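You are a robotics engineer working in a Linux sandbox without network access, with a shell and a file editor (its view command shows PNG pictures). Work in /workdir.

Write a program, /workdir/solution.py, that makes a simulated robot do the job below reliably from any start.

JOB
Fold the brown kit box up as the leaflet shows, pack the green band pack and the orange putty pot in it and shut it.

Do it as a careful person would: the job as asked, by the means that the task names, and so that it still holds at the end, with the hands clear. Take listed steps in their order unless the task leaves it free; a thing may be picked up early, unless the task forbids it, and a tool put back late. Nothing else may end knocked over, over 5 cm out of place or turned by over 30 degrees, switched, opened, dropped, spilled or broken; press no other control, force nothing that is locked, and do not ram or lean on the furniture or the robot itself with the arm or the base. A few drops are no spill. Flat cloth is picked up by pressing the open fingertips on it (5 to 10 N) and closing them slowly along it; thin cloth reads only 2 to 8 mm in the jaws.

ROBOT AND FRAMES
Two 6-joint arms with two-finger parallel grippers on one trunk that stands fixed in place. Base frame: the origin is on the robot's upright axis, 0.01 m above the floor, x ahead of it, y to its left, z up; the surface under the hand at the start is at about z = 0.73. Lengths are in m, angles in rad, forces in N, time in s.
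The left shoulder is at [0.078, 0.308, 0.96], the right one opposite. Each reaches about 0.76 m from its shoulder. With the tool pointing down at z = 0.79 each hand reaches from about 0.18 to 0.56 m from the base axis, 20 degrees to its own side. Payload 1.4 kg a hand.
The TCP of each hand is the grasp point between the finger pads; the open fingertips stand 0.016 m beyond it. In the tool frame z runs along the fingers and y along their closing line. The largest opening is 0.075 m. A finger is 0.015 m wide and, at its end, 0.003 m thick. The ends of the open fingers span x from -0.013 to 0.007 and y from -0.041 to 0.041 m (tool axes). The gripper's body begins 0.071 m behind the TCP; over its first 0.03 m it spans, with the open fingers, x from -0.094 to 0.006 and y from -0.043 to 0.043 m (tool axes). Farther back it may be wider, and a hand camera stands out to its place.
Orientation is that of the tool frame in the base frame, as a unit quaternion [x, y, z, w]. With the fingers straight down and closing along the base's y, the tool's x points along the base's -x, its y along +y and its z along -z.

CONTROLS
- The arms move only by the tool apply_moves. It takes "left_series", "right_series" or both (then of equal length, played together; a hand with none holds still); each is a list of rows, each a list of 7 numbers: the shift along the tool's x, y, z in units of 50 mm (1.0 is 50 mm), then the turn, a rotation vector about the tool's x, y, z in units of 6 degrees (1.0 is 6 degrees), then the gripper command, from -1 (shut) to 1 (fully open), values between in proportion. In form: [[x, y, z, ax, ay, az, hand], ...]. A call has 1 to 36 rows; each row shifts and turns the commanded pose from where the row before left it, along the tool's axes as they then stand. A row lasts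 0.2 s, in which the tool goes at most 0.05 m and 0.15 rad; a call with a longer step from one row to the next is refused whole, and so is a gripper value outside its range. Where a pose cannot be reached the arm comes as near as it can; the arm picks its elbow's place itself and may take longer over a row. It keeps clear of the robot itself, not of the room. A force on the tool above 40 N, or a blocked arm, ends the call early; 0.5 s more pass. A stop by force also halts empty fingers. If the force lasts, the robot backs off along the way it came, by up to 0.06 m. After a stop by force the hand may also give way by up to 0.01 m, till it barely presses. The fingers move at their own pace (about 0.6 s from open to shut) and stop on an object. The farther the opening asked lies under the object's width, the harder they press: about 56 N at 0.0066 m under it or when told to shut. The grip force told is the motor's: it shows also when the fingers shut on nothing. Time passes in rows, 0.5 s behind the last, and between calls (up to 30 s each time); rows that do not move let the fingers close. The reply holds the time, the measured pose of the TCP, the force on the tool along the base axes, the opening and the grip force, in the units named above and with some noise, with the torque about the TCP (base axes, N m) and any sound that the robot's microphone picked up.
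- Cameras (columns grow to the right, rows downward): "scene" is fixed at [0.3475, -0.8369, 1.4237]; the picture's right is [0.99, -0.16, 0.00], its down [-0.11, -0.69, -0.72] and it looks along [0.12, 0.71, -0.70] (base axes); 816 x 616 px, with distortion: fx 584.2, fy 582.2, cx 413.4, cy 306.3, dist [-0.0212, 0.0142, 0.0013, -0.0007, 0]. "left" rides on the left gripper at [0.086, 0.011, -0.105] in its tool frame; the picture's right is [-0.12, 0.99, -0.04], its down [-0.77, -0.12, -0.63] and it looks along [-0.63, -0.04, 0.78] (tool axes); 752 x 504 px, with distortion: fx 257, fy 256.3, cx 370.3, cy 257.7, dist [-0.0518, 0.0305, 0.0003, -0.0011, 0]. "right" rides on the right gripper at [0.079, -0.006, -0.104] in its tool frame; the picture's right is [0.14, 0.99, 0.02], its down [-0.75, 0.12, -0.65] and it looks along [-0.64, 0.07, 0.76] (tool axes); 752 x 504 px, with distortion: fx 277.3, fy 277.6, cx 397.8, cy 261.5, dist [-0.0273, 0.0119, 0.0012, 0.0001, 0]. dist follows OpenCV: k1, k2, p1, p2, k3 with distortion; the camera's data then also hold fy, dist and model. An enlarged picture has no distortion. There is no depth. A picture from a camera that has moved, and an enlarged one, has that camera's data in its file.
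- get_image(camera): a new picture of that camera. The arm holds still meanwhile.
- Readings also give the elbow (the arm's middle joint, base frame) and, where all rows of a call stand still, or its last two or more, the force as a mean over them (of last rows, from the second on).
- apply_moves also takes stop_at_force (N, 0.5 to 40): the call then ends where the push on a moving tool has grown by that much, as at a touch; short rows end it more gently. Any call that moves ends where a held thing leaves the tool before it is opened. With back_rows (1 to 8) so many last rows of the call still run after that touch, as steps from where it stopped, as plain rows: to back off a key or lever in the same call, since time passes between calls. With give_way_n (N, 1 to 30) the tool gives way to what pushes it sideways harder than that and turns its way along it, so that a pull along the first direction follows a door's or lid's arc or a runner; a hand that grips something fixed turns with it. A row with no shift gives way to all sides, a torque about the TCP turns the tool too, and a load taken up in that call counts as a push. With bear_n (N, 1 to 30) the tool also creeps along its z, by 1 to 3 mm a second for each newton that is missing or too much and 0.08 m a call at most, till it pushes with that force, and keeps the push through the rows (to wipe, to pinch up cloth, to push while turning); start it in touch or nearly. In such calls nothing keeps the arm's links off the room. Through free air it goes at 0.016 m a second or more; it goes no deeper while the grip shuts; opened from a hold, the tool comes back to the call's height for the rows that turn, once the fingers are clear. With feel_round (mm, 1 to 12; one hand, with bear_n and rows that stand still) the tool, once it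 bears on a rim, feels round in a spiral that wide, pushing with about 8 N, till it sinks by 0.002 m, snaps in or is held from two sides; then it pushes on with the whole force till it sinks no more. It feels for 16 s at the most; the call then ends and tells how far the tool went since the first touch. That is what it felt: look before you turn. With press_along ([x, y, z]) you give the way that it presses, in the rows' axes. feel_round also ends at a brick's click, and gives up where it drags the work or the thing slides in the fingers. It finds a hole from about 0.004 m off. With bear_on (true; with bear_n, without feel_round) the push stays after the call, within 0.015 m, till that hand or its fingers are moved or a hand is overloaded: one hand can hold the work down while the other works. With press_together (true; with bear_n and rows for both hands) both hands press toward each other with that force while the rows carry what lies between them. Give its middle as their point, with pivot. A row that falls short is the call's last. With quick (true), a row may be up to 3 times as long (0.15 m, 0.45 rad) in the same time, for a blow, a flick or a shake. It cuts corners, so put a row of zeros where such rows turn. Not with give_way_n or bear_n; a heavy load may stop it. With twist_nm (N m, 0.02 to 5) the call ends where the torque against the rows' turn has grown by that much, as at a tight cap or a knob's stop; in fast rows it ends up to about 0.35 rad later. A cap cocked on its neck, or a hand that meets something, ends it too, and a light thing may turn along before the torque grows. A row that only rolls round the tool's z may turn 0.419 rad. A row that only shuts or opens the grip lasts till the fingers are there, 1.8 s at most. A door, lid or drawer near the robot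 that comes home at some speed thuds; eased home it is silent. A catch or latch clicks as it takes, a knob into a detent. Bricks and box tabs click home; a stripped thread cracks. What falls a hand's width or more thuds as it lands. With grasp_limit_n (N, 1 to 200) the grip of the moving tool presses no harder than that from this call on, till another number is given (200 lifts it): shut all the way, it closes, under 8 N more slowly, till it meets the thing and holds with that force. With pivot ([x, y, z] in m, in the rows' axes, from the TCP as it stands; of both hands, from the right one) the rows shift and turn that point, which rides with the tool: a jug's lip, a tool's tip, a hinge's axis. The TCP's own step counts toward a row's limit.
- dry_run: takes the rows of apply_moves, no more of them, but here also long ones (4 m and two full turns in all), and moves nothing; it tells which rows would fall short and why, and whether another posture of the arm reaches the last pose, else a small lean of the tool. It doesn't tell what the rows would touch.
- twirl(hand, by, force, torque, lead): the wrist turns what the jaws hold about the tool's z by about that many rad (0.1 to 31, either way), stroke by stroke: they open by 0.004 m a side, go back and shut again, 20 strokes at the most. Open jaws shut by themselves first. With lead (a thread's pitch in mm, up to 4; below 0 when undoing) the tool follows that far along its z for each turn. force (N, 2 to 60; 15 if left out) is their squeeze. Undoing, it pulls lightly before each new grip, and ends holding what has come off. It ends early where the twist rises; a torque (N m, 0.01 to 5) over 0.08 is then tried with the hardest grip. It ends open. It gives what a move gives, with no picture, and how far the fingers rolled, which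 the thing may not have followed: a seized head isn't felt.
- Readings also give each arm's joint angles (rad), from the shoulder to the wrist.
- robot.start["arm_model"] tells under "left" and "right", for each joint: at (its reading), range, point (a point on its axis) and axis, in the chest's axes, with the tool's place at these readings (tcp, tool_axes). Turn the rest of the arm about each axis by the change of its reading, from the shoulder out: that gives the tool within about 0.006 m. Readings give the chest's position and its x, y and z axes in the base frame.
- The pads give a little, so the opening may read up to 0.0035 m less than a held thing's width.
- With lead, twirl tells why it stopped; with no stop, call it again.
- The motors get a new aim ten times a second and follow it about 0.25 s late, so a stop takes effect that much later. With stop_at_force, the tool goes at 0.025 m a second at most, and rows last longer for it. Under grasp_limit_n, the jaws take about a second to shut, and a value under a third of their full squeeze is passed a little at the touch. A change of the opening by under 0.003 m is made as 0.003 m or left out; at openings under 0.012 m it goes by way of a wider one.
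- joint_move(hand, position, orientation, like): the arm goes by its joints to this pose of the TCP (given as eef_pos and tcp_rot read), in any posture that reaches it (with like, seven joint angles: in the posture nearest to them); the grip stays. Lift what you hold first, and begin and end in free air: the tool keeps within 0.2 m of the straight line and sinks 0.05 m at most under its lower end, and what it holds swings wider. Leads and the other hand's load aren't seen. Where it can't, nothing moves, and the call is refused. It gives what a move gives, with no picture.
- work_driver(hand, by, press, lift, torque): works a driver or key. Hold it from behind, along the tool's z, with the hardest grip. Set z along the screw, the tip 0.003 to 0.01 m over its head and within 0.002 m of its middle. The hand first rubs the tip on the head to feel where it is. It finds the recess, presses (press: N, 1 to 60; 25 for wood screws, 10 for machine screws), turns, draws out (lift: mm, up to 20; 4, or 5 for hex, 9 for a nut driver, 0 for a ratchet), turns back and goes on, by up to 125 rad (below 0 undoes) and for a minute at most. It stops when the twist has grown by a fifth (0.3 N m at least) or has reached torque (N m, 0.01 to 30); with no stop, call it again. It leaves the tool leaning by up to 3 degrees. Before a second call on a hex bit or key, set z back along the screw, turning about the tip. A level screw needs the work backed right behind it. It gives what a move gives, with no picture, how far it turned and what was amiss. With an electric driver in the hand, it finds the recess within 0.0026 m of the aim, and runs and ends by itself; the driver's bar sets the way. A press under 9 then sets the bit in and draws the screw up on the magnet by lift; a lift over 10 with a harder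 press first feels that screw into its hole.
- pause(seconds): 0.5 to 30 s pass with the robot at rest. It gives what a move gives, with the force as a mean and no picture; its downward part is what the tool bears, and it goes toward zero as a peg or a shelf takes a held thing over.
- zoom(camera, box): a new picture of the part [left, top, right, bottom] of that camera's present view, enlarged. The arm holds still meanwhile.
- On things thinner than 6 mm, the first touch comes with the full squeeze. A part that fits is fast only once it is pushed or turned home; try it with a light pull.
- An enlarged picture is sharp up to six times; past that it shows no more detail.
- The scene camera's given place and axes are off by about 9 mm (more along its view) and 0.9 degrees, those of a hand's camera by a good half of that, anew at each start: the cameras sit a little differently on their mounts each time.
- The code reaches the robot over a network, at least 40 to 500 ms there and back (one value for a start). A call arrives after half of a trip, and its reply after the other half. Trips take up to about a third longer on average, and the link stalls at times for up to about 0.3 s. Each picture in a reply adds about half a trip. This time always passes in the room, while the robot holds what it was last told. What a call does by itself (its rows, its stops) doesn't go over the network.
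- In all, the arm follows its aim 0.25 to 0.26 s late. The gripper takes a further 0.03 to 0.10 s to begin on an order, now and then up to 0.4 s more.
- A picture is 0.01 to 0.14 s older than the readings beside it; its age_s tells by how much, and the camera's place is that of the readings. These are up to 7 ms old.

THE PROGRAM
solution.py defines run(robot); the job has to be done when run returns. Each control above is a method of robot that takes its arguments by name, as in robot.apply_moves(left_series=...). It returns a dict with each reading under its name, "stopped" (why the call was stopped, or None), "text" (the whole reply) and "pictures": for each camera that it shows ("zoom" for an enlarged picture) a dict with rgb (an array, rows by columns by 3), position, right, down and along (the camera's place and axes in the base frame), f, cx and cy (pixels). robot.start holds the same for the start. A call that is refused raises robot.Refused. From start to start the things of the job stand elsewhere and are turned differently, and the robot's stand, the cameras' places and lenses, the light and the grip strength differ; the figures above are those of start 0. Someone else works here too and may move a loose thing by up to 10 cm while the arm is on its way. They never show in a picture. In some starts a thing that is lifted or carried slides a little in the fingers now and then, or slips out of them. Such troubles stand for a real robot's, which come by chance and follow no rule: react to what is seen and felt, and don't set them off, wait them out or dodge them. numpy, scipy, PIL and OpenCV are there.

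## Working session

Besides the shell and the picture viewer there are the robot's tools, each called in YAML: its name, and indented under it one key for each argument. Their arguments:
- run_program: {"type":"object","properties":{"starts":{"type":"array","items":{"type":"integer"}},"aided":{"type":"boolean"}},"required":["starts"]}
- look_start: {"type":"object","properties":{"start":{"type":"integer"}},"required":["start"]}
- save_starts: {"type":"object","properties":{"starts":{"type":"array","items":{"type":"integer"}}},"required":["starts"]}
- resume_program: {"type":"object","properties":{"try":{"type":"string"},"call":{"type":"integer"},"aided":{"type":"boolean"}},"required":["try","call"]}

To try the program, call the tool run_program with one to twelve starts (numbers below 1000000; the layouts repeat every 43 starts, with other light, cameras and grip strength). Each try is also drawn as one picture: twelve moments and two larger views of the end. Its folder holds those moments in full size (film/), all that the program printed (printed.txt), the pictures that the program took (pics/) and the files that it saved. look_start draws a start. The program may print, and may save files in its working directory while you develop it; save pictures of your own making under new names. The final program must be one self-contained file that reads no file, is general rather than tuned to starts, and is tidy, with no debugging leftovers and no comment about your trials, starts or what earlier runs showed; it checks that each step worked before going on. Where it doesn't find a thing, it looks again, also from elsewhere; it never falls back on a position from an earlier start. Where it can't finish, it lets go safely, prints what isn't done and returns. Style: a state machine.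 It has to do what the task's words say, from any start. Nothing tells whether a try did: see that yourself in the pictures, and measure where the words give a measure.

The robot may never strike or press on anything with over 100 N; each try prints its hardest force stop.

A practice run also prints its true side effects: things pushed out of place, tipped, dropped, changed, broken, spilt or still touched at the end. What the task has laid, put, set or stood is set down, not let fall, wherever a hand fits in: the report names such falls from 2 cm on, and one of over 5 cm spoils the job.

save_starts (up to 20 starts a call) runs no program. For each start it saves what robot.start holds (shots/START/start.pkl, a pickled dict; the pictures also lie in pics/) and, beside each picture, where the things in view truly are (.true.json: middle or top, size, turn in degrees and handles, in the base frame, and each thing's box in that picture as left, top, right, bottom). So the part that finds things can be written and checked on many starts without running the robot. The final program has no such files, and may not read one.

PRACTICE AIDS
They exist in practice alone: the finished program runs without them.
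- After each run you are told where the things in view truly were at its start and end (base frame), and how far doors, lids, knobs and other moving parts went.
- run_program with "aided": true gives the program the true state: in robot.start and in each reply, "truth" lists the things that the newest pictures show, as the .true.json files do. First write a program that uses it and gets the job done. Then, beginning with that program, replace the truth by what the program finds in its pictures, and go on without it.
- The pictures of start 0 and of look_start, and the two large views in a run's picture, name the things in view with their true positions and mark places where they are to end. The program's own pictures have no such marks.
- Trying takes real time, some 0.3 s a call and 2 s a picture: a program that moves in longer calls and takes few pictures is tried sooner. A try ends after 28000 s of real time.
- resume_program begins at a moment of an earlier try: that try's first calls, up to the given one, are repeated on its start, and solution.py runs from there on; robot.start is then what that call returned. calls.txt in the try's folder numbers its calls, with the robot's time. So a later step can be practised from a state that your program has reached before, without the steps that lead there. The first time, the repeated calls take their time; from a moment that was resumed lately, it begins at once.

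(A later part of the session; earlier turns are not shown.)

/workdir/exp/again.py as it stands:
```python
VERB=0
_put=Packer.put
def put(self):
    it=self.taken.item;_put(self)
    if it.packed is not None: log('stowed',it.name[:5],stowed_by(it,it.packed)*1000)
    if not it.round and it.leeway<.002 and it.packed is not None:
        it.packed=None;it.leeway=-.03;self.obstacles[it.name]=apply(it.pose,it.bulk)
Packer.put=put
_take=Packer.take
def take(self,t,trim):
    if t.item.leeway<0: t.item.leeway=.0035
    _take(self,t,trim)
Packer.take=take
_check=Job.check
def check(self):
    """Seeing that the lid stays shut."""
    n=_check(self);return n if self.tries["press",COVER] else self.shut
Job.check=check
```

```bash
cd /workdir && cat src/k_job.py
```

```text
# ----------------------------------------------------------------------------
# The job, as a state machine
# ----------------------------------------------------------------------------

SIDES = ("near", "far")
EARS = ("far back ear", "near back ear", "far front ear", "near front ear")
HINGE = [(0,), (180,)]
RAISING = [(0, 0, 0), (5, 20, 15), (10, 42, 20), (30, 43, 20), (65, 44, 20), (90, 50, 22)]
LIFTED, TUCKED_IN, SHUT_ANGLE = 9, 163, 177
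NEAREST = 0.285

# Where the box should stand for a step (x, distance from the instruments, yaw), a spot beside
# the card that must be free for a fingertip, and how to vary the stand; lengths in mm.
NEARBY = np.array([(0, 0, 0), (0, 0, -10), (0, 0, 10), (25, 0, 0), (-25, 0, 0), (0, 35, 0), (0, -35, 0),
                   (-25, 0, -18), (25, 0, 18)])
AFAR = np.array([(0, 0, 0), (0, 100, 0), (-25, -60, 0), (0, 170, 0), (0, 100, 25), (0, 170, -25), (0, 230, 0)])
Place = collections.namedtuple("Place", "x distance yaw spot variations", defaults=[(0, 0), NEARBY])
WALL_PLACE = Place(395, 245, -6, (0, 200))
LID_PLACE = Place(385, 175, 3, (0, -315))
PACK_PLACE = Place(385, 175, 3, variations=AFAR)
SHUT_PLACE = Place(385, 232, 3)

# The angle at which a crease should rest, below which it is folded again, and below which it
# is of no use; the furthest that it can be folded; where the box is held; and where it stands.
Crease = collections.namedtuple("Crease", "rest good least furthest hold place")
CREASES = {
    "near": Crease(91, 79, 66, 153, ON_FLOOR, Place(405, 250, 8, (-153, 0))),
    "far": Crease(91, 79, 66, 153, ON_FLOOR, Place(385, 250, 5, (153, -30))),
    "far back ear": Crease(92, 87, 78, 160, ANYWHERE, WALL_PLACE),
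    "near back ear": Crease(92, 87, 78, 160, ANYWHERE, WALL_PLACE),
    "far front ear": Crease(78, 68, 58, 155, ANYWHERE, WALL_PLACE),
    "near front ear": Crease(78, 68, 58, 155, ANYWHERE, WALL_PLACE),
    "far wing": Crease(97, 91, 84, 172, ON_LID, Place(370, 115, 0, (142, -230))),
    "near wing": Crease(97, 91, 84, 172, ON_LID, Place(395, 115, 6, (-142, -230))),
    "flap": Crease(66, 56, 45, 150, ON_LID, Place(390, 115, 4, (0, -343))),
}


class Defeat(Exception):
    """The job cannot be finished."""


class Job(Packer):
    """Each state makes one step, or finds its part done, and gives the next state."""

    def __init__(self, robot):
        super().__init__(robot)
        self.tries, self.covered = collections.Counter(), []

    @property
    def walls(self):
        """The sides by which the box can be gripped."""
        return [side for side in SIDES if self.belief.angles[side] > 60]

    @property
    def cover(self):
        """How far the lid has come over, from 0 where it lies flat to 180 where it is level on top."""
        return self.belief.angles["back"] + self.belief.angles["lid"]

    def run(self):
        state, upset = self.survey, False
        try:
            while state:
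                try:
                    if upset:
                        self.recover()
                    upset = False
                    state = state()
                    checkpoint(self, state)
                except (Trouble, self.robot.Refused) as trouble:
                    log('TROUBLE', trouble)
                    upset = True
                    self.count(state.__name__, 10, trouble)
        except Defeat as defeat:
            print("Not done: %s, and all that follows it (%s)." % (state.__doc__.lower().rstrip("."), defeat))
        self.withdraw()

    def count(self, what, most, complaint):
        """Counts a try at something, and gives the number of earlier ones."""
        self.tries[what] += 1
        if self.tries[what] > most:
            raise Defeat(complaint)
        return self.tries[what] - 1

    def let_go(self):
        """Frees and lifts the working hand and then the holding one; a carried item is kept."""
        holding, self.hold = self.hold and self.hold.hand, None
        for hand in sorted(HANDS, key=lambda name: name == holding):
            gap = SHUT if self.carrying(hand) else min(self.gap(hand) + 0.015, OPEN)
            rise = self.table + 0.11 - apply(self.pose(hand), TIP)[2]
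            if rise > 0:
                with contextlib.suppress(Trouble):
                    self.move(hand, [self.pose(hand), gap, gap, shifted(self.pose(hand), rise * Z)], 0.015)
        if self.taken and not self.carrying(self.taken.hand):
            self.taken.item.fallen, self.taken = True, None

    def withdraw(self):
        """Gets the hands clear; a carried item is set down first, if it can be where it was taken."""
        quietly = contextlib.suppress(Trouble, self.robot.Refused)
        self.let_go()
        take = self.taken
        if take:
            with quietly:
                self.carry(take.pose(0.05))
            with quietly:
                pose = self.aim(take.hand)
                self.set_down(shifted(pose, apply(take.pose(0) - pose, TIP) * Z), take.gap, 0.05)
        for hand in HANDS:
            with quietly:
                self.park(hand)

    def recover(self):
        """After a step has gone wrong: gets clear and sees anew where the box is and how it is folded."""
        self.let_go()
        self.rehearsed = []
        if self.map and not self.taken:
            for hand in HANDS:
                with contextlib.suppress(Trouble):
                    self.park(hand)
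            self.belief.loosen_box(8 * MM, 3)
            if self.tries["fold", COVER]:
                self.inspect_lid()
            else:
                self.inspect(self.expected)

    def inspect(self, folds):
        """Looks at the box with each hand's camera in turn."""
        frames = panel_frames(self.belief.angles)
        target = np.mean([0 * Z] + [apply(frames[name], PANELS[name].hinge) for name in folds], 0) * [1, 1, 0]
        self.lift_off()
        turn = CHANCE.uniform(-25, 25)
        views = [self.peer(hand, apply(self.belief.box, target), turn) for hand in HANDS]
        self.take_in(views, folds, True)
        for item in self.loose:
            self.sight(item, views)

    def inspect_lid(self):
        """Sees how far the lid is shut, with the hands clear of wherever it may stand."""
        swing = [apply(self.belief.box @ panel_frame(name, {**self.belief.angles, "back": back, "lid": lid}), PANELS[name].outline)
                 for name in COVER for back, lid in ((40, 20), (50, 40), (65, 55), (88, 65), (90, 90))]
        for hand in HANDS:
            self.park(hand)
        views, turn = [self.picture("scene")], CHANCE.uniform(-25, 25)
        self.obstacles["lid"] = np.vstack(swing)
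        try:
            for hand in HANDS:
                with contextlib.suppress(NoRoom):
                    views.append(self.peer(hand, self.belief.box[:3, 3], turn))
        finally:
            del self.obstacles["lid"]
        self.take_in(views, ANY_COVER)
        if self.cover > TUCKED_IN:
            self.belief.expect("flap", 88, 3)
            self.belief.loosen_box(4 * MM, 1.5)
            self.take_in(views, NEARLY_SHUT)

    def crowding(self, stand, spot):
        """By how much, at this stand, the card lacks free table, and a spot beside it."""
        belief = self.belief
        rim = np.vstack([a + (np.roll(a, 1, 0) - a) * share for a in outlines(belief.angles) for share in (0, 0.33, 0.67)])
        rim, pose = rim[rim[:, 2] < 0.025], belief.box_at(stand)
        spot = apply(pose, [(*spot, 0)] * np.array(MM))
        return np.maximum([6 * MM - self.map.clearance(apply(pose, rim)).min(),
                           -self.map.clearance(apply(blend(belief.box, pose, 0.5), rim)).min() / 2,
                           0.1 - self.map.support(pose[:3, 3]),
                           18 * MM - self.map.clearance(spot).min(), 14 * MM - self.map.support(spot).min()], 0)

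    def stands(self, place):
        """Free stands for the box near a place; first the present one, if it is nearly as good."""
        def misfit(stand, wish):
            distance = self.map.before_fence(stand * (1, 1, 0))
            return np.r_[((stand[0] / MM, distance / MM, stand[2]) - wish) / (20, 20, 7),
                         self.crowding(stand, place.spot) / (5 * MM)]

        for number, wish in enumerate(place[:3] + place.variations):
            ideal = np.array([wish[0] * MM, self.map.before_fence(wish[0] * MM * X) - wish[1] * MM, wish[2]])
            best = min((least_squares(misfit, ideal + offset, x_scale=(0.02, 0.02, 7), diff_step=0.01, args=(wish,))
                        for offset in block((-0.02, 0.02), (-0.02, 0.02), (-8, 8))), key=lambda result: result.cost)
            if number == 0 and (misfit(self.belief.stand, wish) ** 2).sum() / 2 < best.cost + 1.5:
                yield self.belief.stand
            yield best.x

    def edge_out(self, best, place, step):
        """Searches round the best rehearsal's stand for more room, letting the card brush what lies beside it."""
        def merit(rehearsal):
            return min(rehearsal.room, 0) - self.crowding(rehearsal.stand, place.spot).sum() / 8

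        for _ in range(40):
            stand = best.stand + CHANCE.normal(0, (12 * MM, 20 * MM, 5))
            if best.room < TIGHT / 2 and self.crowding(stand, place.spot).max() < 24 * MM:
                best = max(best, Rehearsal(self, stand, step), key=merit)
                log('edged', (best.stand * [1000, 1000, 1]).round(), round(best.room * 1000, 1), round(self.crowding(best.stand, place.spot).max() * 1000))
        return best

    def perform(self, place, step):
        """Makes a step, after sliding the box to where the hands have room for it."""
        belief, rehearsals = self.belief, []
        for stand in self.stands(place) if self.walls else [belief.stand]:
            rehearsals.append(Rehearsal(self, stand, step))
            log('stand', (stand * [1000, 1000, 1]).round(), round(rehearsals[-1].room * 1000, 1), round(self.crowding(stand, place.spot).max() * 1000))
            if rehearsals[-1].room > (4 * rehearsals[-1].elsewhere - 0.7 * len(rehearsals)) * MM:
                break
        best = max(rehearsals, key=lambda rehearsal: rehearsal.room - 2.5 * MM * rehearsal.elsewhere)
        if best.room < TIGHT and self.walls:
            best = self.edge_out(best, place, step)
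        if best.room < TIGHT:
            raise NoRoom("the hands have no room for the next step")
        if best.elsewhere:
            self.shift(self.walls, best.stand)
        self.rehearsed = best.plans if (np.abs(belief.stand - best.stand) < (8 * MM, 8 * MM, 2.5)).all() else []
        return step(self)

    def wanting(self, names):
        """Those of these creases that have to be folded further."""
        return [name for name in names if self.belief.angles[name]
                < (CREASES[name].good if self.tries["fold", name] < 2 else CREASES[name].least)]

    def next_stroke(self, name):
        """Lifts a flat panel off the table, or folds it so far that it springs back to its rest."""
        crease = CREASES[name]
        peak = min(ELASTIC + crease.rest / self.keep, crease.furthest)
        if name in EARS:
            return lambda hands: hands.tuck(name, BEHIND_WALL if self.clicked else crease.hold, peak)
        if self.belief.angles[name] > LIFTED:
            return lambda hands: hands.push((name,), HINGE, crease.hold, peak, 7.5 if name in SIDES else 6)
        force = min((8 if name == "flap" else 9) + self.tries["lift", name], 14)
        return lambda hands: hands.prise((name,), HINGE, crease.hold, force)

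    def crease(self, name):
        """Makes the next stroke on a crease, and learns how much of a fold the card keeps."""
        crease, belief = CREASES[name], self.belief
        reached = self.perform(crease.place, self.next_stroke(name))
        if belief.doubt(name) > 4 and (reached or belief.angles[name] <= LIFTED):
            self.inspect({name: ANY_ANGLE})
        if reached is None:
            self.count(("lift", name), 8, "the %s panel does not lift" % name)
            return
        self.count(("fold", name), 5, "the %s panel does not stay folded" % name)
        if belief.angles[name] > 0.6 * crease.rest and reached > 90:
            self.keep = np.clip(belief.angles[name] / (reached - ELASTIC), 0.4, 0.8)

    def survey(self):
        """Finding the box."""
        belief = self.belief
        if locate_box(belief, [self.overview(), *map(self.picture, HANDS)], np.arange(0, 360, 4), {}) < 0.6:
            for hand in HANDS:
                self.travel(hand, forward(hand, PARKED[hand] * CHANCE.uniform(0.3, 1, 6)), OPEN)
            raise Trouble("no flat box is to be seen")
        sides = apply(belief.box, np.vstack(outlines({})))[:, 1]
        self.obstacles = {"left": block((0, 1), (sides.max(), 1), (0, self.table + 0.125)),
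                          "right": block((0.2, 1), (-1, sides.min()), (0, self.table + 0.07))}
        views = self.calibrate("right") + self.calibrate("left")
        self.park("left")
        views.append(self.overview())
        fit_box(belief, views[-1:])
        self.map = TableMap(belief, views)
        self.obstacles = dict(self.map.pieces)
        for item in self.items:
            self.sight(item, views)
        self.covered = cloth_on_flap(belief, views)
        log('covered', len(self.covered))
        return self.sides

    def bring_out(self):
        """Sliding the blank out to where both hands have room."""
        def unease(stand):
            return self.crowding(stand, CREASES["far"].place.spot).sum() - stand[0] / 5

        stands = [self.belief.stand + distance * heading(bearing)
                  for distance in np.arange(30, 91, 10) * MM for bearing in range(-45, 46, 15)]
        self.tries["drag"] += 1
        with contextlib.suppress(NoRoom):
            self.drag(min(stands, key=unease))
        return self.sides

    def uncover(self):
        """Drawing the blank from under a cloth."""
        belief = self.belief
        covered, self.covered = self.covered, []
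        distance = min(0.06, self.map.before_fence(belief.box[:3, 3]) - 0.205)

        def ease(stand):
            room = Rehearsal(self, belief.stand, lambda hands: hands.draw_out(self.walls, covered, stand)).room
            log('draw', stand * 1000, room * 1000, self.crowding(stand, (0, 0)) * 1000)
            return min(room, ENOUGH) - self.crowding(stand, (0, 0)).sum() / 2

        if len(covered):
            self.tries["draw"] += 1
            stands = [belief.stand + distance * heading(belief.yaw + bearing) for bearing in (90, 75, 105, 120)]
            with contextlib.suppress(NoRoom):
                self.draw_out(self.walls, covered, max(stands, key=ease))
        self.covered = cloth_on_flap(belief, [self.peer("right", apply(belief.box, PANELS["flap"].hinge))])
        log('covered', len(self.covered))
        return self.sides

    def sides(self):
        """Folding the sides up."""
        def ease(side):
            room = Rehearsal(self, self.belief.stand, self.next_stroke(side)).room
            return min(room, ENOUGH) - self.crowding(self.belief.stand, CREASES[side].place.spot).sum() / 2

        if not self.walls and self.belief.stand[0] < NEAREST and len(self.covered) < 8 and self.tries["drag"] < 3:
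            return self.bring_out
        if self.walls and len(self.covered) >= (8, 20, np.inf)[self.tries["draw"]]:
            return self.uncover
        order = sorted(SIDES, key=self.belief.angles.get, reverse=True)
        if self.belief.angles[order[0]] <= LIFTED:
            order.sort(key=ease, reverse=True)
        return self.fold_all(order, self.sides, self.ears)

    def fold_all(self, names, this, following):
        wanting = self.wanting(names)
        if wanting:
            self.crease(wanting[0])
        return this if wanting else following

    def ears(self):
        """Turning the ears in."""
        if not self.wanting(EARS):
            self.inspect({})
        return self.fold_all(EARS, self.ears, self.front)

    def front(self):
        """Rolling the front wall over till its tabs click."""
        if self.clicked:
            self.note_tabs()
            return self.back_ears
        behind, angles = ((-65, 65), (-65, 0)), self.belief.angles
        rolled = sum(angles[name] for name in FRONT)
        height = apply(panel_frame("inner", angles), PANELS["inner"].spot(PANELS["inner"].length))[2]
        if rolled > 245:
            self.count(("press", FRONT), 3, "the tabs do not click")
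            self.perform(WALL_PLACE, Hands.press_home)
        elif rolled > 120:
            self.count(("unroll", FRONT), 5, "the front wall does not open again")
            self.perform(WALL_PLACE, lambda hands: hands.unroll(behind))
        elif height < 9 * MM:
            force = 8 + self.count(("lift", FRONT), 6, "the front wall does not lift") / 2
            self.perform(WALL_PLACE, lambda hands: hands.prise(FRONT, RAISING, behind, force, 70))
        elif height > 38 * MM and angles["front"] < 30 and self.tries["hoist"] < self.tries["roll", FRONT]:
            self.tries["hoist"] += 1
            self.perform(WALL_PLACE, lambda hands: hands.push(FRONT[:1], HINGE, behind, 86, 4.5, Hoist))
        elif rolled < (35 if self.tries["fold", FRONT] > 1 else 56):
            self.count(("fold", FRONT), 6, "the front wall does not stay up")
            self.perform(WALL_PLACE, lambda hands: hands.push(FRONT, RAISING, behind, 140, 6))
        else:
            self.count(("roll", FRONT), 7, "the tabs do not click")
            self.perform(WALL_PLACE, lambda hands: hands.roll(((-65, 65), (-200, 0))))
        return self.front

    def back_ears(self):
        """Turning in a back ear that has been pushed out again."""
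        self.inspect({})
        for ear in EARS[:2]:
            if self.belief.angles[ear] < 85 and self.tries["fold", ear] < 4:
                with contextlib.suppress(NoRoom):
                    self.crease(ear)
        return self.wings

    def wings(self):
        """Creasing the lid's wings and flap."""
        return self.fold_all(["far wing", "near wing", "flap"], self.wings, self.back)

    def back(self):
        """Raising the back wall and the lid."""
        if self.belief.angles["back"] > 22:
            return self.pack
        if self.cover < 10:
            earlier = self.count(("lift", LID), 5, "the lid does not lift")
            spots = (-45, 45), (20, 50)
            self.perform(LID_PLACE, lambda hands: hands.prise(LID, HINGE, spots, 7 + earlier / 2, 40 + 2 * earlier))
        else:
            self.count(("fold", LID), 4, "the back wall does not stay up")
            self.perform(LID_PLACE, Hands.raise_back)
        return self.back

    def pack(self):
        """Packing the band pack and the putty pot clear of the lid's wings and flap."""
        if self.taken:
            self.put()
        for item in self.loose:
            item.fallen &= self.tries["pack"] < 6
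            self.seek(item)
        if not self.loose:
            return self.shut
        self.count("take", 12, "the %s cannot be taken" % self.loose[0].name)
        for item in self.loose:
            if stowed_by(item, inverse(self.belief.box) @ item.pose).min() > -0.02:
                item.leeway += 2 * MM
        steps = [functools.partial(Packer.fetch, item=item) for item in self.loose]
        if steps[1:]:
            steps.sort(key=lambda step: Rehearsal(self, self.belief.stand, step).strain)
        self.perform(PACK_PLACE, steps[0])
        return self.pack

    def shut(self):
        """Shutting the lid."""
        self.locked = tuple(ROLLED) + EARS
        if self.cover < 51 and self.tries["fold", LID] < 3:
            self.tries["fold", LID] += 1
            self.perform(LID_PLACE, Hands.raise_back)
            return self.shut
        if self.cover > TUCKED_IN:
            self.count(("press", COVER), 3, "the lid does not go right down")
            self.press_lid()
        else:
            self.count(("fold", COVER), 6, "the lid does not stay shut")
            self.perform(SHUT_PLACE, Hands.shut_lid)
        return self.check

    def check(self):
        """Seeing that the lid stays shut."""
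        self.inspect_lid()
        return None if self.cover > SHUT_ANGLE else self.shut


def run(robot):
    Job(robot).run()
```

```bash
cd /workdir && sed -i 's/_take/_tk0/g' exp/again.py && grep -n "_put\|_check\|_take" exp/fakehooks.py exp/harness.py; cat src/j_pack.py
```

```text
exp/fakehooks.py:4:def _take_in(s,views,folds,u=0):
exp/fakehooks.py:8:Rig.take_in=_take_in;fine=ang=lambda *a:0
exp/fakehooks.py:28:def _take(s,t,m):
exp/fakehooks.py:35:Packer.take=_take;Packer.set_down=_set;Packer.nudge=_nudge


# ----------------------------------------------------------------------------
# Packing
# ----------------------------------------------------------------------------

STOWAGE = np.array([76, 65]) * MM
PINCH = 11 * MM
SEATED = 6 * MM  # How much deeper in the jaws a held item sits than the middle of the pads.
SHADED = 3 * MM  # How much nearer to the camera an item in the box lies than its colours show.


def stowed_by(item, place):
    """How far an item at this place in the box keeps from where wings and flap come down."""
    return STOWAGE - np.abs(apply(place, item.footprint)[:, :2]).max(0)


def straddle(lean, roll, gap):
    """The tool with its lowest fingertip on the ground and the middle of its pads over the origin."""
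    rot = spin(Y, -lean) @ DOWN
    pose = frame(spin(X, roll)) @ tip_pose(rot[:, 2] * 9 * MM, rot, TIP - 4 * MM * X * (1 - abs(rot[2, 0])))
    return shifted(pose, -min(apply(pose, lowest_tip(rot, side * gap / 2))[2] for side in SIGNS) * Z)


class Take(Plan):
    """The jaws take an item by its sides, after it has been drawn aside; closing, they turn it square."""

    touching = ("flat",)

    def __init__(self, item, box, hand, end, aside, turn, lean, roll, along, slack):
        self.item, self.hand, self.aside, self.lean, self.along = item, hand, aside, lean, along
        askew = 0 if item.round else abs(turn)
        self.gap = min(item.size[1] + slack + 0.55 * MM * askew, OPEN)
        aside = aside @ item.pose[:3, :3]
        self.local = frame(spin(Z, end), aside) @ frame(spin(Z, turn), along * X) @ straddle(lean, roll, self.gap)
        points = apply(self.local, [TIP + side * self.gap / 2 * Y for side in (0, *SIGNS)])
        if aside.any():
            points = np.vstack([points, item.body + aside])
        outside = (np.abs(apply(inverse(box) @ item.pose, points)) - PANELS["floor"].outline.max(0))[:, :2].max(1)
        self.spare = [(outside * np.sign(outside[0])).min() - (15 * MM if aside.any() else 4 * MM)]
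        self.cost = (lean ** 2 / 130 + roll ** 2 / 8 + askew ** 2 / 15 + 3.5 * np.linalg.norm(aside / MM) ** 0.5) * MM
        self.cost += 0.2 * (along / item.size[0]) ** 2 + 2 * (22 * MM - slack)
        self.text = f"Take {hand} {item.name[:5]} e{end:.0f} s{(aside[:2]*1000).round()} t{turn:.0f} l{lean:.0f} r{roll:.0f} a{along*1000:.0f} g{self.gap*1000:.0f}"

    def __repr__(self):
        return self.text

    def pose(self, up):
        return shifted(self.item.pose @ self.local, up * Z)

    def stands(self, box):
        return [(self.pose(up), self.gap, ()) for up in (3 * MM, 0.05)]


class Nudge(Plan):
    """Shut fingertips feel for the top of an item, go down behind it and draw it to where it can be taken."""

    touching, gap, force = ("flat",), SHUT, 0

    def __init__(self, item, aside, hand, veer, turn, lean):
        self.hand, self.item, self.aside = hand, item, aside
        bearing = bearing_of(self.item.pose[:3, 3] - SHOULDER[hand]) + veer
        self.rot = attitude(bearing + turn, bearing + 180, lean)
        self.berth = (9 + 7.5 * max(self.rot[:, 2] @ unit(aside) / self.rot[2, 2], 0)) * MM
        self.cost = (lean ** 2 / 130 + turn ** 2 / 400) * MM
        self.text = f"Nudge {hand} v{veer:.0f} t{turn:.0f} l{lean:.0f}"

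    def __repr__(self):
        return self.text

    def pose(self, up, way=0):
        return tip_pose(apply(self.item.pose, (self.item.size[2] + up) * Z) + way, self.rot, lowest_tip(self.rot))

    def path(self):
        behind, low = -unit(self.aside) * (self.item.size[1] / 2 + self.berth), -0.66 * self.item.size[2]
        end = behind + self.aside + unit(self.aside) * 6 * MM
        return [self.pose(*key) for key in ((8 * MM, 0), (8 * MM, behind), (low, behind), (low, end), (0.04, end))]

    def stands(self, box):
        return [(pose, SHUT, ()) for pose in (self.pose(0.05), *self.path())]


class Flatten(Nudge):
    """Shut fingertips bear on an item that does not lie level, and draw it along."""

    force = 4

    def pose(self, up, way=0):
        item = self.item
        body = apply(item.pose, item.body)
        middle = body.mean(0)
        top = min(item.size[2] / 2 / abs(item.pose[2, 2]), body[:, 2].max() - middle[2])
        sunk = min(middle[2] + top - body[:, 2].min() - item.size[2], np.linalg.norm(way) / 3)
        return tip_pose(middle + (top + up - sunk) * Z + way, self.rot, lowest_tip(self.rot))

    def path(self):
        return [self.pose(*key) for key in ((-MM, 0), (-MM, self.aside), (0.05, self.aside))]


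class Put(Plan):
    """Sets a held item down in the box; if the hand leans less than it did, the floor turns it level in the jaws."""

    def __init__(self, item, other, others, hand, taken, about, turn, x, y, lean, roll):
        self.item, self.hand, self.gap, self.tilt = item, hand, item.size[1] + 9 * MM, abs(lean - taken)
        self.place = frame(spin(Z, about + turn), (x, y, HALF_CARD))
        self.local = straddle(lean, roll, self.gap)
        fingers = apply(self.pose(IDENTITY, 0), hand_parts(round(self.gap, 3))[:2].reshape(-1, 3))
        reach = (np.vstack([apply(self.place, item.body), fingers]) @ ROUND.T).max(0)
        apart = max(((apply(place, other.body) @ ROUND.T).min(0) - reach).max() for place in others)
        self.spare = np.r_[2 * stowed_by(item, self.place), apart - (8 * MM if other.packed is None else 0)]
        self.cost = (self.tilt ** 2 / 40 + roll ** 2 / 4) * MM
        self.text = f"Put {hand} {x*1000:.0f},{y*1000:.0f} y{about+turn:.0f} l{lean:.0f} r{roll:.0f} {self.spare*1000}"

    def __repr__(self):
        return self.text

    def pose(self, box, up):
        along = 0 if self.item.round else apply(self.item.grip, TIP - PINCH * Z)[0]
        return box @ self.place @ shifted(self.local, (along + SEATED) * X + up * Z)

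    def hover(self, box):
        return self.pose(box, 0.075 + 0.7 * self.item.size[0] * np.sin(np.radians(self.tilt)))

    def stands(self, box):
        return [(pose, self.gap, ()) for pose in (self.pose(box, 2 * MM), self.pose(box, 0.04), self.hover(box))]


class Packer(Hands):
    """Finds the items, takes them and sets them down in the box."""

    def __init__(self, robot):
        super().__init__(robot)
        self.items, self.map, self.taken = make_items(), None, None

    @property
    def loose(self):
        return [item for item in self.items if item.packed is None]

    def sight(self, item, views):
        """Takes in where these views show an item lying; tells whether they do."""
        pose, share, view = max(((*item.find(self.belief, self.map, view), view) for view in views), key=lambda found: found[1])
        report_item(item, pose, share)
        if share > 0.6:
            if item.pose is not None and pose[:3, 0] @ item.pose[:3, 0] < 0:
                pose = pose @ frame(spin(Z, 180))
            item.pose, self.obstacles[item.name] = pose, apply(pose, item.bulk)
            nearer = unit((self.belief.camera(view)[0] - pose)[:3, 3] * [1, 1, 0])
            item.leaning, place = item.propped, inverse(self.belief.box) @ shifted(pose, SHADED * nearer)
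            if self.locked and not item.fallen and stowed_by(item, place).min() > -item.leeway:
                item.packed = place
                del self.obstacles[item.name]
        return share > 0.6

    def seek(self, item):
        """Looks for an item where it was last seen, and then all over the table."""
        centre = self.belief.box[:3, 3]
        targets = [] if item.pose is None else [item.pose[:3, 3]]
        for target in targets + [centre + way for way in (0.15 * X, 0 * X, 0.12 * X - 0.15 * Y)]:
            for hand, turn in itertools.product(HANDS[::1 if target[1] > -0.05 else -1], (0, 45)):
                with contextlib.suppress(NoRoom):
                    view = self.peer(hand, target, turn)
                    for other in self.loose:
                        if other is not item:
                            self.sight(other, [view])
                    if self.sight(item, [view]):
                        return
        raise Trouble("the %s is not to be seen" % item.name)

    def peer(self, hand, target, turn=0):
        self.park(OTHER[hand])
        self.travel(hand, self.viewpoint(hand, target, turn, 0, 0.13), OPEN)
        return self.picture(hand)

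    def takes(self, item):
        found = []
        for hand in HANDS:
            way = (item.pose[:3, 3] - SHOULDER[hand])[:2]
            far = np.interp(np.linalg.norm(way), (0.5, 0.7), (0, 1))
            if item.round:
                ends, turn, along = [bearing_of(way) - bearing_of(item.pose[:3, 0])], 100 - 75 * far, 9 * MM
                asides = [0 * X, 0.06 * heading(120), 0.06 * heading(-120)]
            else:
                ends, turn, along = (0, 180), 22, 32 * MM
                asides = np.outer((0, 35, 85, 130, -40), -np.sign(item.pose[0, 1]) * item.pose[:3, 1] * MM)
            found += self.families(Take, (item, self.belief.box, hand), [ends, asides],
                                   [(-turn, turn), (45 * far - 10, 55), (-10, 10), (-along, 0), (13 * MM, 22 * MM)])
        return found

    def puts(self, take):
        other, = (each for each in self.items if each is not take.item)
        others = [other.packed] if other.packed is not None else other.berths
        return self.families(Put, (take.item, other, others, take.hand, take.lean), [(-90, -45, 0, 45, 90) * 2],
                             [(-25, 25), (-0.05, 0.05), (-0.038, 0.038), (-15, 35), (-8, 8)])

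    def choose_for(self, item, families):
        """The best plan for handling an item, which does not count as being in the way itself."""
        obstacles = self.obstacles
        self.obstacles = {name: piece for name, piece in obstacles.items() if name != item.name}
        self.obstacles.update({other.name: apply(self.belief.box @ other.packed, other.body)
                               for other in self.items if other.packed is not None})
        try:
            return self.choose(families)[0]
        finally:
            self.obstacles = obstacles

    def way_to_fetch(self, item):
        """A plan that takes an item so that it can be put into the box, or first draws it aside for that."""
        def nudging(kind, aside):
            return self.choose_for(item, self.families(kind, (item, aside), [HANDS * 2], [(-40, 40), (-90, 90), (15, 62)]))

        if item.propped:
            return nudging(Flatten, 0.035 * item.levelling)
        take = self.choose_for(item, self.takes(item))
        item.grip = shifted(straddle(take.lean, 0, 0), take.along * X + 2 * MM * Z)
        self.choose_for(item, self.puts(take))
        return nudging(Nudge, take.aside) if take.aside.any() else take

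    def fetch(self, item):
        """Takes or nudges an item; plans anew where the hand, once over it, sees it lie elsewhere."""
        for _ in range(3):
            plan = self.way_to_fetch(item)
            hand, expected = plan.hand, plan.pose(0.05)
            self.park(OTHER[hand])
            self.travel(hand, expected, plan.gap)
            if not self.sight(item, [self.picture(hand)]):
                break
            if np.linalg.norm(apply(plan.pose(0.05), WRIST) - apply(expected, WRIST)) < 0.02:
                trim = (self.land(hand, plan.pose(0)) - plan.pose(0))[:3, 3]
                return self.nudge(plan, trim) if plan.aside.any() else self.take(plan, trim)
        raise Trouble("the %s is no longer where it was" % item.name)

    def nudge(self, nudge, trim):
        nudge.item.leaning = False
        *path, away = (shifted(pose, trim) for pose in nudge.path())
        self.move(nudge.hand, [*(pressing(nudge.hand, pose, -nudge.force * Z) for pose in path), away], 0.006)

    def take(self, take, trim):
        hand, item = take.hand, take.item
        self.move(hand, [shifted(take.pose(2.5 * MM), trim), SHUT, SHUT], 0.01, grasp_limit_n=14)
        self.where(hand)
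        if not -6 * MM < self.gap(hand) - item.size[1] < 9 * MM:
            raise Trouble("the jaws have missed the %s" % item.name)
        self.taken = take
        del self.obstacles[item.name]
        self.move(hand, [take.pose(0.05)], 0.02)

    def carrying(self, hand):
        return bool(self.taken) and self.taken.hand == hand and self.gap(hand) > self.taken.item.size[1] / 2

    def carry(self, goal):
        hand, item = self.taken.hand, self.taken.item
        space = self.space(hand)
        space.load = apply(inverse(item.grip), block(*zip(item.body.min(0) - 8 * MM, item.body.max(0) + 8 * MM)))[None]
        self.move(hand, space.route(self.aim(hand), goal, self.gap(hand)), 0.03)
        self.anchor(hand)

    def check_grip(self):
        """Sees how the item now sits in the jaws, and where the box is below it."""
        hand, item = self.taken.hand, self.taken.item
        view = self.picture(hand)
        camera, (rays, plain) = self.belief.camera(view)[0], item.rays(view)
        if not self.carrying(hand):
            raise Trouble("the %s has slipped out of the jaws" % item.name)
        pose = self.pose(hand) @ inverse(item.grip)
        own = unit(rays) @ unit(apply(inverse(camera), pose[:3, 3])) > 0.8
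        if own.any():
            seen, share = item.fit(camera, rays[own], plain[own], [pose], (0.012, 0.001, 0.004, 0.02, 0.15, 0.02))
            log('in hand', round(share, 2), (inverse(pose) @ seen)[:3, 3] * 1000, np.degrees(rotvec((inverse(pose) @ seen)[:3, :3])))
            pose = seen if share > 0.3 else pose
        item.grip = inverse(pose) @ self.pose(hand)
        view.hide([apply(inverse(camera) @ pose, item.body[::5])])
        self.take_in([view], {})

    def put(self):
        hand, item, belief = self.taken.hand, self.taken.item, self.belief
        put, = self.choose(self.puts(self.taken))
        self.carry(put.hover(belief.box))
        self.check_grip()
        trim = self.settle(hand, put.hover(belief.box))
        self.set_down(shifted(put.pose(belief.box, 0), trim), put.gap, 0.075)
        item.pose = belief.box @ put.place
        if not self.sight(item, [self.picture(hand)]):
            self.seek(item)

    def set_down(self, pose, gap, lift):
        hand = self.taken.hand
        self.move(hand, [shifted(pose, 1.5 * MM * Z)], 0.01, stop_at_force=GUARD)
        self.where(hand)
        self.taken.item.fallen, self.taken = not self.carrying(hand), None
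        self.move(hand, [gap, gap, gap, shifted(pose, lift * Z)], 0.015)


class Rehearsal(Packer):
    """Plans a step, up to its first move, for the box at a stand; notes the plans and their room."""

    def __init__(self, hands, stand, step):
        vars(self).update(vars(hands), belief=copy.deepcopy(hands.belief), stand=stand, plans=[], room=np.inf)
        self.elsewhere = (stand != hands.belief.stand).any()
        if self.elsewhere:
            self.hold = None
            self.belief.expect_box(*stand, MM, 1)
        with contextlib.suppress(Trouble):
            step(self)

    def choose(self, *search):
        room, plans = roomiest(*search)
        self.room = min(self.room, room)
        self.plans.append(plans)
        return plans or self.travel()

    @property
    def strain(self):
        return sum(plan.cost for plans in self.plans for plan in plans or ()) - 20 * min(self.room, ENOUGH)

    def travel(self, *_):
        raise Trouble("a rehearsal makes no moves")

    move = travel
```

```bash
cd /workdir && ./mk exp/again.py; time PACK=0,0,0 ./FK 4 10 17 3; for s in 4 10 17 3; do echo == $s; grep -E "stowed|Tamp|CK None|TROUBLE|Not done" tmp/fake$s/log.txt | cut -c1-150 | head -12; done
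```

```text
4 cpu28 t399 n133 short0 shifts4
10 cpu15 t354 n120 short0 shifts1
17 cpu18 t350 n116 short0 shifts1
3 cpu39 t414 n131 short0 shifts4
Take-r-green:3(3) Take-r-green:3(2) Take-r-green:3(4) 
Take-r-green:1(1) Take-r-green:1(1) Take-r-green:1(1) 
Take-r-green:1(1) Take-l-green:0(1) 
Take-l-green:1(5) Take-l-green:1(4) Take-r-green:2(3) 
== 4
#31 stowed orang [12.2 30.6]
#61 stowed green [17.9  3.9]
#75 stowed green [12.8 11.8]
== 10
#31 stowed orang [ 8.7 31.1]
#51 stowed green [5.6 3.1]
#61 stowed green [18.1 11. ]
== 17
#32 stowed orang [ 9.  35.1]
#46 stowed green [3.6 6.2]
#58 stowed green [18.8  5.1]
== 3
#29 stowed orang [19.2 35.5]
#60 stowed green [8.1 8.3]
#77 stowed green [16.1  6.7]
real	1m7.822s
user	1m40.733s
sys	0m0.400s
```

```bash
cd /workdir && tail -15 tmp/fake4/log.txt | cut -c1-200; cat exp/harness.py; cat strip.py
```

```text
#122 TEXT None ['']
#123 TEXT None ['']
#124 TEXT None ['']
#125 TEXT None ['']
#125 t357.8 right tip [ 4.8 43.1 37.2] lag [ 0. -0.  0.] F [-0.7  0.4 -0.2] gap 4.5 0.0 tilt [-2.5  0.2]
#126 TEXT None ['']
#127 TEXT None ['']
#127 roomiest 9.3 11 Peer
#128 TEXT None ['']
#129 TEXT None ['']
#130 TEXT None ['']
#131 TEXT None ['']
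#131 roomiest 15.4 9 Peer
#132 TEXT None ['']
#133 TEXT None ['']


import pickle, os, time, traceback, copy, base64
np.set_printoptions(precision=1,suppress=True,linewidth=200)
VERB=1;SHOW=None
_log=open('log.txt','w');_N=[0];_T={}
def log(*a): print(f'#{_N[0]}',*a,file=_log,flush=True)
_NAMES={'right side':'near','left side':'far','back wall':'back','front wall':'front','wall top':'rim','inner wall':'inner','lid':'lid','lid flap':'flap','right lid wing':'near wing','left lid wing':'far wing','right back ear':'near back ear','left back ear':'far back ear','right front ear':'near front ear','left front ear':'far front ear','brown kit box':'B'}
def _short(n): return ''.join(w[0] for w in n.split()) if ' ' in n else n
_S={}
def _new(n,v):
    if abs(_S.get(n,0)-v)>2: _S[n]=v;return True
def _truth(r):
    T={}
    for t in r.get('truth') or []:
        n=t['name'].replace('brown kit box ','');T[_NAMES.get(n,n)]=t
    return T
_call=Rig.call
def call(self,control,**a):
    r=_call(self,control,**a);_N[0]+=1
    if control in('get_image','zoom'): _T.update(_truth(r))
    elif control!='dry_run':
        ex=[l for l in r['text'].split('\n') if not l.startswith(('stops so','left_','right_','time_s','chest','left joints','right joints'))]
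        if ex or r['stopped']: log('TEXT',r['stopped'],ex)
    return r
Rig.call=call
def where(self,*hands):
    Bi=inverse(self.belief.box)
    for h in hands: log(f't{self.reply["time_s"]}',h,'tip',apply(Bi@self.pose(h),TIP)*1000,'lag',Bi[:3,:3]@self.lag(h)*1000,'F',Bi[:3,:3]@self.reply[h+'_ft_force'],'gap',round(self.gap(h)*1000,1),self.reply[h+'_gripper_force'],'tilt',np.degrees((Bi@self.pose(h))[:2,2]*-1))
Rig.where=where
def _vget(self):
    d={k:v for k,v in self.__dict__.items() if k not in('smooth','debug','rgb','hidden','contrast')}
    d['jpg']=cv2.imencode('.jpg',self.rgb,[cv2.IMWRITE_JPEG_QUALITY,96,cv2.IMWRITE_JPEG_SAMPLING_FACTOR,cv2.IMWRITE_JPEG_SAMPLING_FACTOR_444])[1];d['hid']=cv2.imencode('.png',self.hidden)[1];return d
def _vset(d):
    v=View.__new__(View);d=dict(d);v.rgb=cv2.imdecode(d.pop('jpg'),1);v.hidden=cv2.imdecode(d.pop('hid'),0);v.__dict__.update(d);v.smooth=cv2.GaussianBlur(v.rgb.astype(np.float32),(0,0),0.8)+8;return v
def report(belief,views,folds,share,found):
    pickle.dump(dict(belief=copy.deepcopy(belief.__dict__),views=[_vget(v) for v in views],truth=dict(_T),folds=folds),open(f'fit{_N[0]:03d}.pkl','wb'))
    A=found.angles
    s=' '.join(f"{_short(n)}={A[n]:.0f}"+(f"~{found.doubt(n):.0f}" if found.doubt(n)>3 else '')+(f"/{_T[n]['now']:.0f}" if n in _T else '') for n in HINGES if n in folds or n in _T and abs(A[n]-_T[n]['now'])>4)
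    b=_T.get('B')
    log('fit',''.join(v.name[0] for v in views),f'{share:.2f}',(found.box[:2,3]*1000).round(0),f'{found.yaw:.0f}',*(['d',((found.box[:3,3]-b['centre'])*1000).round(0),round((found.yaw-b['yaw'])%360-180),f"tilt{b['tilt']}" if b['tilt'] else ''] if b else []),s,*_moved())
    _T.clear()
def _moved():
    t=_T.get('blue shorts')
    if t:
        c=np.array(t['centre'][:2])*1000;_S.setdefault('sh0',c)
        if np.abs(c-_S.setdefault('sh',c)).max()>4: _S['sh']=c;yield f"SHORTS {c-_S['sh0']}"
def report_item(item,pose,share):
    t=_T.get(item.name)
    if pose is not None: log('item',item.name[:5],round(share,2),(pose[:3,3]*1000).round(),round(bearing_of(pose[:3,0])),*([np.array(t['centre'])*1000,t['yaw'],t.get('tilt')] if t else []))
def checkpoint(g,state):
    g.state=state and state.__name__;g.__dict__.pop('survey',0);save(g,g.state)
    if g.state==globals().get('UNTIL',0): raise SystemExit
class _P(pickle.Pickler):
    def persistent_id(s,o):
        if o is _ROBOT[0]: return ('robot',)
        if isinstance(o,View): return ('view',_vget(o))
        if isinstance(o,type) and globals().get(o.__name__) is o and o.__module__==__name__: return ('cls',o.__name__)
class _U(pickle.Unpickler):
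    def persistent_load(s,p): return _ROBOT[0] if p[0]=='robot' else _vset(p[1]) if p[0]=='view' else globals()[p[1]]
_ROBOT=[None]
def save(obj,tag=''):
    with open(f'ck{_N[0]:03d}.pkl','wb') as f: _P(f).dump((obj,_N[0]))
    log('CK',tag,f't{obj.reply["time_s"]:.0f}')
def restore(robot,path):
    _ROBOT[0]=robot;obj,_N[0]=_U(open('/workdir/runs/'+path,'rb')).load();return obj
def run(robot):
    _ROBOT[0]=robot
    try: main(robot)
    except SystemExit: pass
    except Exception: log(traceback.format_exc())
def main(robot):
    if 'FAKE' in globals() or not CK: g=Job(robot)
    else:
        g=restore(robot,CK);g.call('pause',seconds=.5);g.survey=getattr(g,g.state)
    g.run()
def ang(g,*cams):
    if not VERB: return
    for c in cams: g.call('get_image',camera=c)
    s=' '.join(f"{_short(n)}={_T[n]['now']:.1f}" for n in HINGES if n in _T and _new(n,_T[n]['now']));_T.clear();log(f't{g.reply["time_s"]}',s)
def fine(g,cam,*names):
    g.call('get_image',camera=cam);log('A',*(f"{_short(n)}={_T[n]['now']:.0f}" for n in names or FRONT+('near','far') if n in _T));_T.clear()
_REH=[0];_ri=Rehearsal.__init__
def _rinit(*a):
    _REH[0]=1
    try: _ri(*a)
    finally: _REH[0]=0
Rehearsal.__init__=_rinit
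def log_team(teams):
    if not _REH[0] or 'FAKE' in globals() and teams and teams[0].room<0: log('rehearsed' if _REH[0] else 'roomiest', *(teams and (round(teams[0].room * 1000, 1), round(teams[0].cost * 1000), *teams[0].plans, *[why(o) for o in teams[0].options if teams[0].room < 0])))
def why(o):
    out=[]
    for k,(sp,pose,gap,an,*c) in enumerate(o.family[2](o.plan)):
        r=sp.rooms(pose,gap,an).min();i,j=np.unravel_index(sp.last.argmin(),sp.last.shape);q,m=sp.reach(pose);m=m.min();mc=min([sp.reach(x)[1].min()+.004 for x in c]+[1])
        if min(r,mc)<.003: out.append(f"{k}:{min(r,mc)*1000:.0f} "+('cmd' if mc<r else f'q{np.degrees(q).round()}' if m<=r else f"p{i}-{(list(PANELS)+list('P0123456789abcdefghijklmnopqrstuvwxyz'*9))[j]}" if sp.last.min()<=r else 'table'))
    return out
def upgrade(b):
    if 'left play' not in b.part:
        n=len(b.mean);b.mean=np.r_[b.mean,np.zeros(12)];c=np.zeros((n+12,)*2);c[:n,:n]=b.cov;c[n:,n:]=np.eye(12)*1e-8;b.cov=c
        b.part['left play']=n+np.arange(6);b.part['right play']=n+6+np.arange(6)
    return b
_restore=restore
def restore(*a):
    g=_restore(*a);upgrade(g.belief);return g
import ast,glob,re,sys,collections
s=''.join(open(f).read() for f in sorted(glob.glob('/workdir/src/[a-z]_*.py')))
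s=s.replace('self.last = distances','spare = distances').replace('self.last.min(0)','spare.min(0)')
L=s.split('\n');kill=set()
for n in ast.walk(ast.parse(s)):
    bad=False
    if isinstance(n,ast.Expr) and isinstance(n.value,ast.Call): bad=ast.unparse(n.value.func) in('log','log_team','ang','fine','report','report_item','checkpoint','self.where')
    if isinstance(n,ast.Assign): bad=ast.unparse(n.targets[0]) in('view.debug','self.text')
    if isinstance(n,ast.AugAssign): bad=ast.unparse(n.target)=='self.text'
    if isinstance(n,ast.FunctionDef) and n.name=='__repr__': bad=True;kill.add(n.lineno-2)
    if bad: kill|=set(range(n.lineno-1,n.end_lineno))
s='\n'.join(l for i,l in enumerate(L) if i not in kill)
T=ast.parse(s)
open(sys.argv[1],'w').write(s)
# unused names
uses=collections.Counter()
for n in ast.walk(T):
    if isinstance(n,ast.Name) and isinstance(n.ctx,ast.Load): uses[n.id]+=1
    if isinstance(n,ast.Attribute) and isinstance(n.ctx,ast.Load): uses[n.attr]+=1
import builtins
defd=set(dir(builtins))
for n in ast.walk(T):
    name=n.name if isinstance(n,(ast.FunctionDef,ast.ClassDef,ast.ExceptHandler)) else n.id if isinstance(n,ast.Name) and isinstance(n.ctx,ast.Store) else n.attr if isinstance(n,ast.Attribute) and isinstance(n.ctx,ast.Store) else (n.asname or n.name) if isinstance(n,ast.alias) else n.arg if isinstance(n,ast.arg) else None
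    if name:
        if not isinstance(n,ast.Attribute): defd.add(name)
        if not uses[name] and not name.startswith('_'): print('unused',name,getattr(n,'lineno',0))
for n in ast.walk(T):
    if isinstance(n,ast.Name) and n.id not in defd: print('undefined',n.id,n.lineno)
    if isinstance(n,ast.FunctionDef):
        ld={m.id for m in ast.walk(n) if isinstance(m,ast.Name) and isinstance(m.ctx,ast.Load)}
        st={m.id for m in ast.walk(n) if isinstance(m,ast.Name) and isinstance(m.ctx,ast.Store)}|{a.arg for a in n.args.args}
        if st-ld-{'_','self'}: print('unused local',n.name,st-ld-{'_','self'})
print(len(s.split('\n')),'lines;',sum(len(l)>120 for l in s.split('\n')),'long')
```

```bash
cd /workdir && grep -n "class Tamp" -A32 src/g_strokes.py; grep -n "def press_lid" -B45 -A16 src/h_skills.py
```

```text
370:class Tamp(Hold):
371-    """Shut fingers press on the front of the shut lid."""
372-
373-    height, rise, touching = 0.047, 0.08, COVER
374-
375-    def __init__(self, hand, *attitude):
376-        super().__init__(hand, 10, (), 0, 0.045, *attitude)
377-
378-
379-class Grip(Stroke):
380-    """The jaws hold a wall upright by its faces."""
381-
382-    def __init__(self, angles, wall, hand, flip, pitch, along):
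383-        super().__init__((), wall, hand, flip, pitch, along)
384-        self.wall, self.touching, self.overhang = wall, (wall,), 30 * MM * np.cos(np.radians(angles[wall]))
385-
386-    def pose(self, box, out=0.0, up=0.0):
387-        return box @ tip_pose(self.base.spot(out, self.along, 26 * MM + up), self.upright)
388-
389-    def hover(self, box, up=0.045):
390-        return self.pose(box, self.overhang, up), AJAR
391-
392-    def stands(self, box):
393-        return [(*self.hover(box, up), ()) for up in (0, 0.045)]
394-
395-
396-class Clamp(Stroke):
397-    """The jaws hold the box by the top of its finished front wall, leaning away from the lid."""
398-
399-    touching = FRONT + FRONT_EARS
400-    force, tip, gap, rise = 3, TIP, 0.032, 0.04
401-
402-    def __init__(self, folds, hand, flip, pitch, along, lean):
490-            self.where(*HANDS)
491-            self.move("left", aside, 0.015)
492-            self.enter_flap(back, front, self.poise_lid(back, front))
493-            self.follow(back, 6, 7, 0.008)
494-            fine(self,'left',*COVER)
495-            self.follow(front, 8, 11, 0.008)
496-            self.where(*HANDS)
497-            fine(self,'left',*COVER)
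498-            self.follow(front, 11, 12)
499-            self.follow(back, 7, 8, 0.01)
500-        finally:
501-            belief.loosen_box(8 * MM, 3)
502-            for name, angle in zip(COVER, (60, 45, flap)):
503-                belief.expect(name, angle, 5)
504-            self.move("left", aside[1:], 0.015)
505-            self.move("right", [back.clear(belief.box, number, 0, 0.02) for number in (3, 2, 0)], 0.015)
506-
507-    def poise_lid(self, back, front):
508-        """Holds the lid at the height at which its flap clears the front wall; gives the shift that this takes."""
509-        belief, over, trim = self.belief, back.angles(4), 0 * Z
510-        for _ in range(4):
511-            for name, angle in over.items():
512-                belief.expect(name, angle, 2 if name == "back" else 5)
513-            belief.loosen_box(6 * MM, 2)
514-            self.home_in("left", lambda box: front.clear(box, 3, 0, 0.035))
515-            short = sum(over[name] - belief.angles[name] for name in COVER[:2])
516-            if abs(short) < 2.5:
517-                return trim
518-            trim = np.clip(trim - np.radians(short) * 0.06 * Z, -0.02, 0.02)
519-            self.move("right", [shifted(back.command(belief.box, 4, 0.8)[0], trim)], 0.01)
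520-        raise Trouble("the lid does not come to the right height")
521-
522-    def enter_flap(self, back, front, trim):
523-        box = self.belief.box
524-
525-        def backing(number, push):
526-            pose, _ = back.command(box, *back.leg(number, number)[0])
527-            return pressing("right", shifted(pose, trim), 0.7 * push * box[:3, 1])
528-
529-        for key in range(3, 8):
530-            self.move_together([{"left": front.command(box, number, force), "right": backing(np.clip(number - 1, 4, 6), force)}
531-                                for number, force in front.leg(key, key + 1)], 0.008)
532-            self.where(*HANDS)
533-            ang(self,'left')
534-
535:    def press_lid(self):
536-        """Presses a lid that is tucked in as far down as it goes."""
537-        tamp, = self.choose(self.families(Tamp, (), [HANDS], [(-180, 180), (-30, 30), (-20, 20)]))
538-        hand, belief = tamp.hand, self.belief
539-        self.park(OTHER[hand])
540-        self.come_over(tamp)
541-        for up in np.arange(50, -13, -4) * MM:
542-            self.move(hand, [shifted(belief.box @ tamp.local, up * Z)], 0.008)
543-            if self.lag(hand)[2] > 12 * MM:
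544-                break
545-        self.where(hand)
546-        self.move(hand, [tamp.hover(belief.box)], 0.012)
547-        belief.loosen_box(4 * MM, 2)
548-
549-    def drag(self, stand):
550-        """Slides the flat blank to another stand under pressing fingertips."""
551-        belief, goal = self.belief, self.belief.box_at(stand)
```

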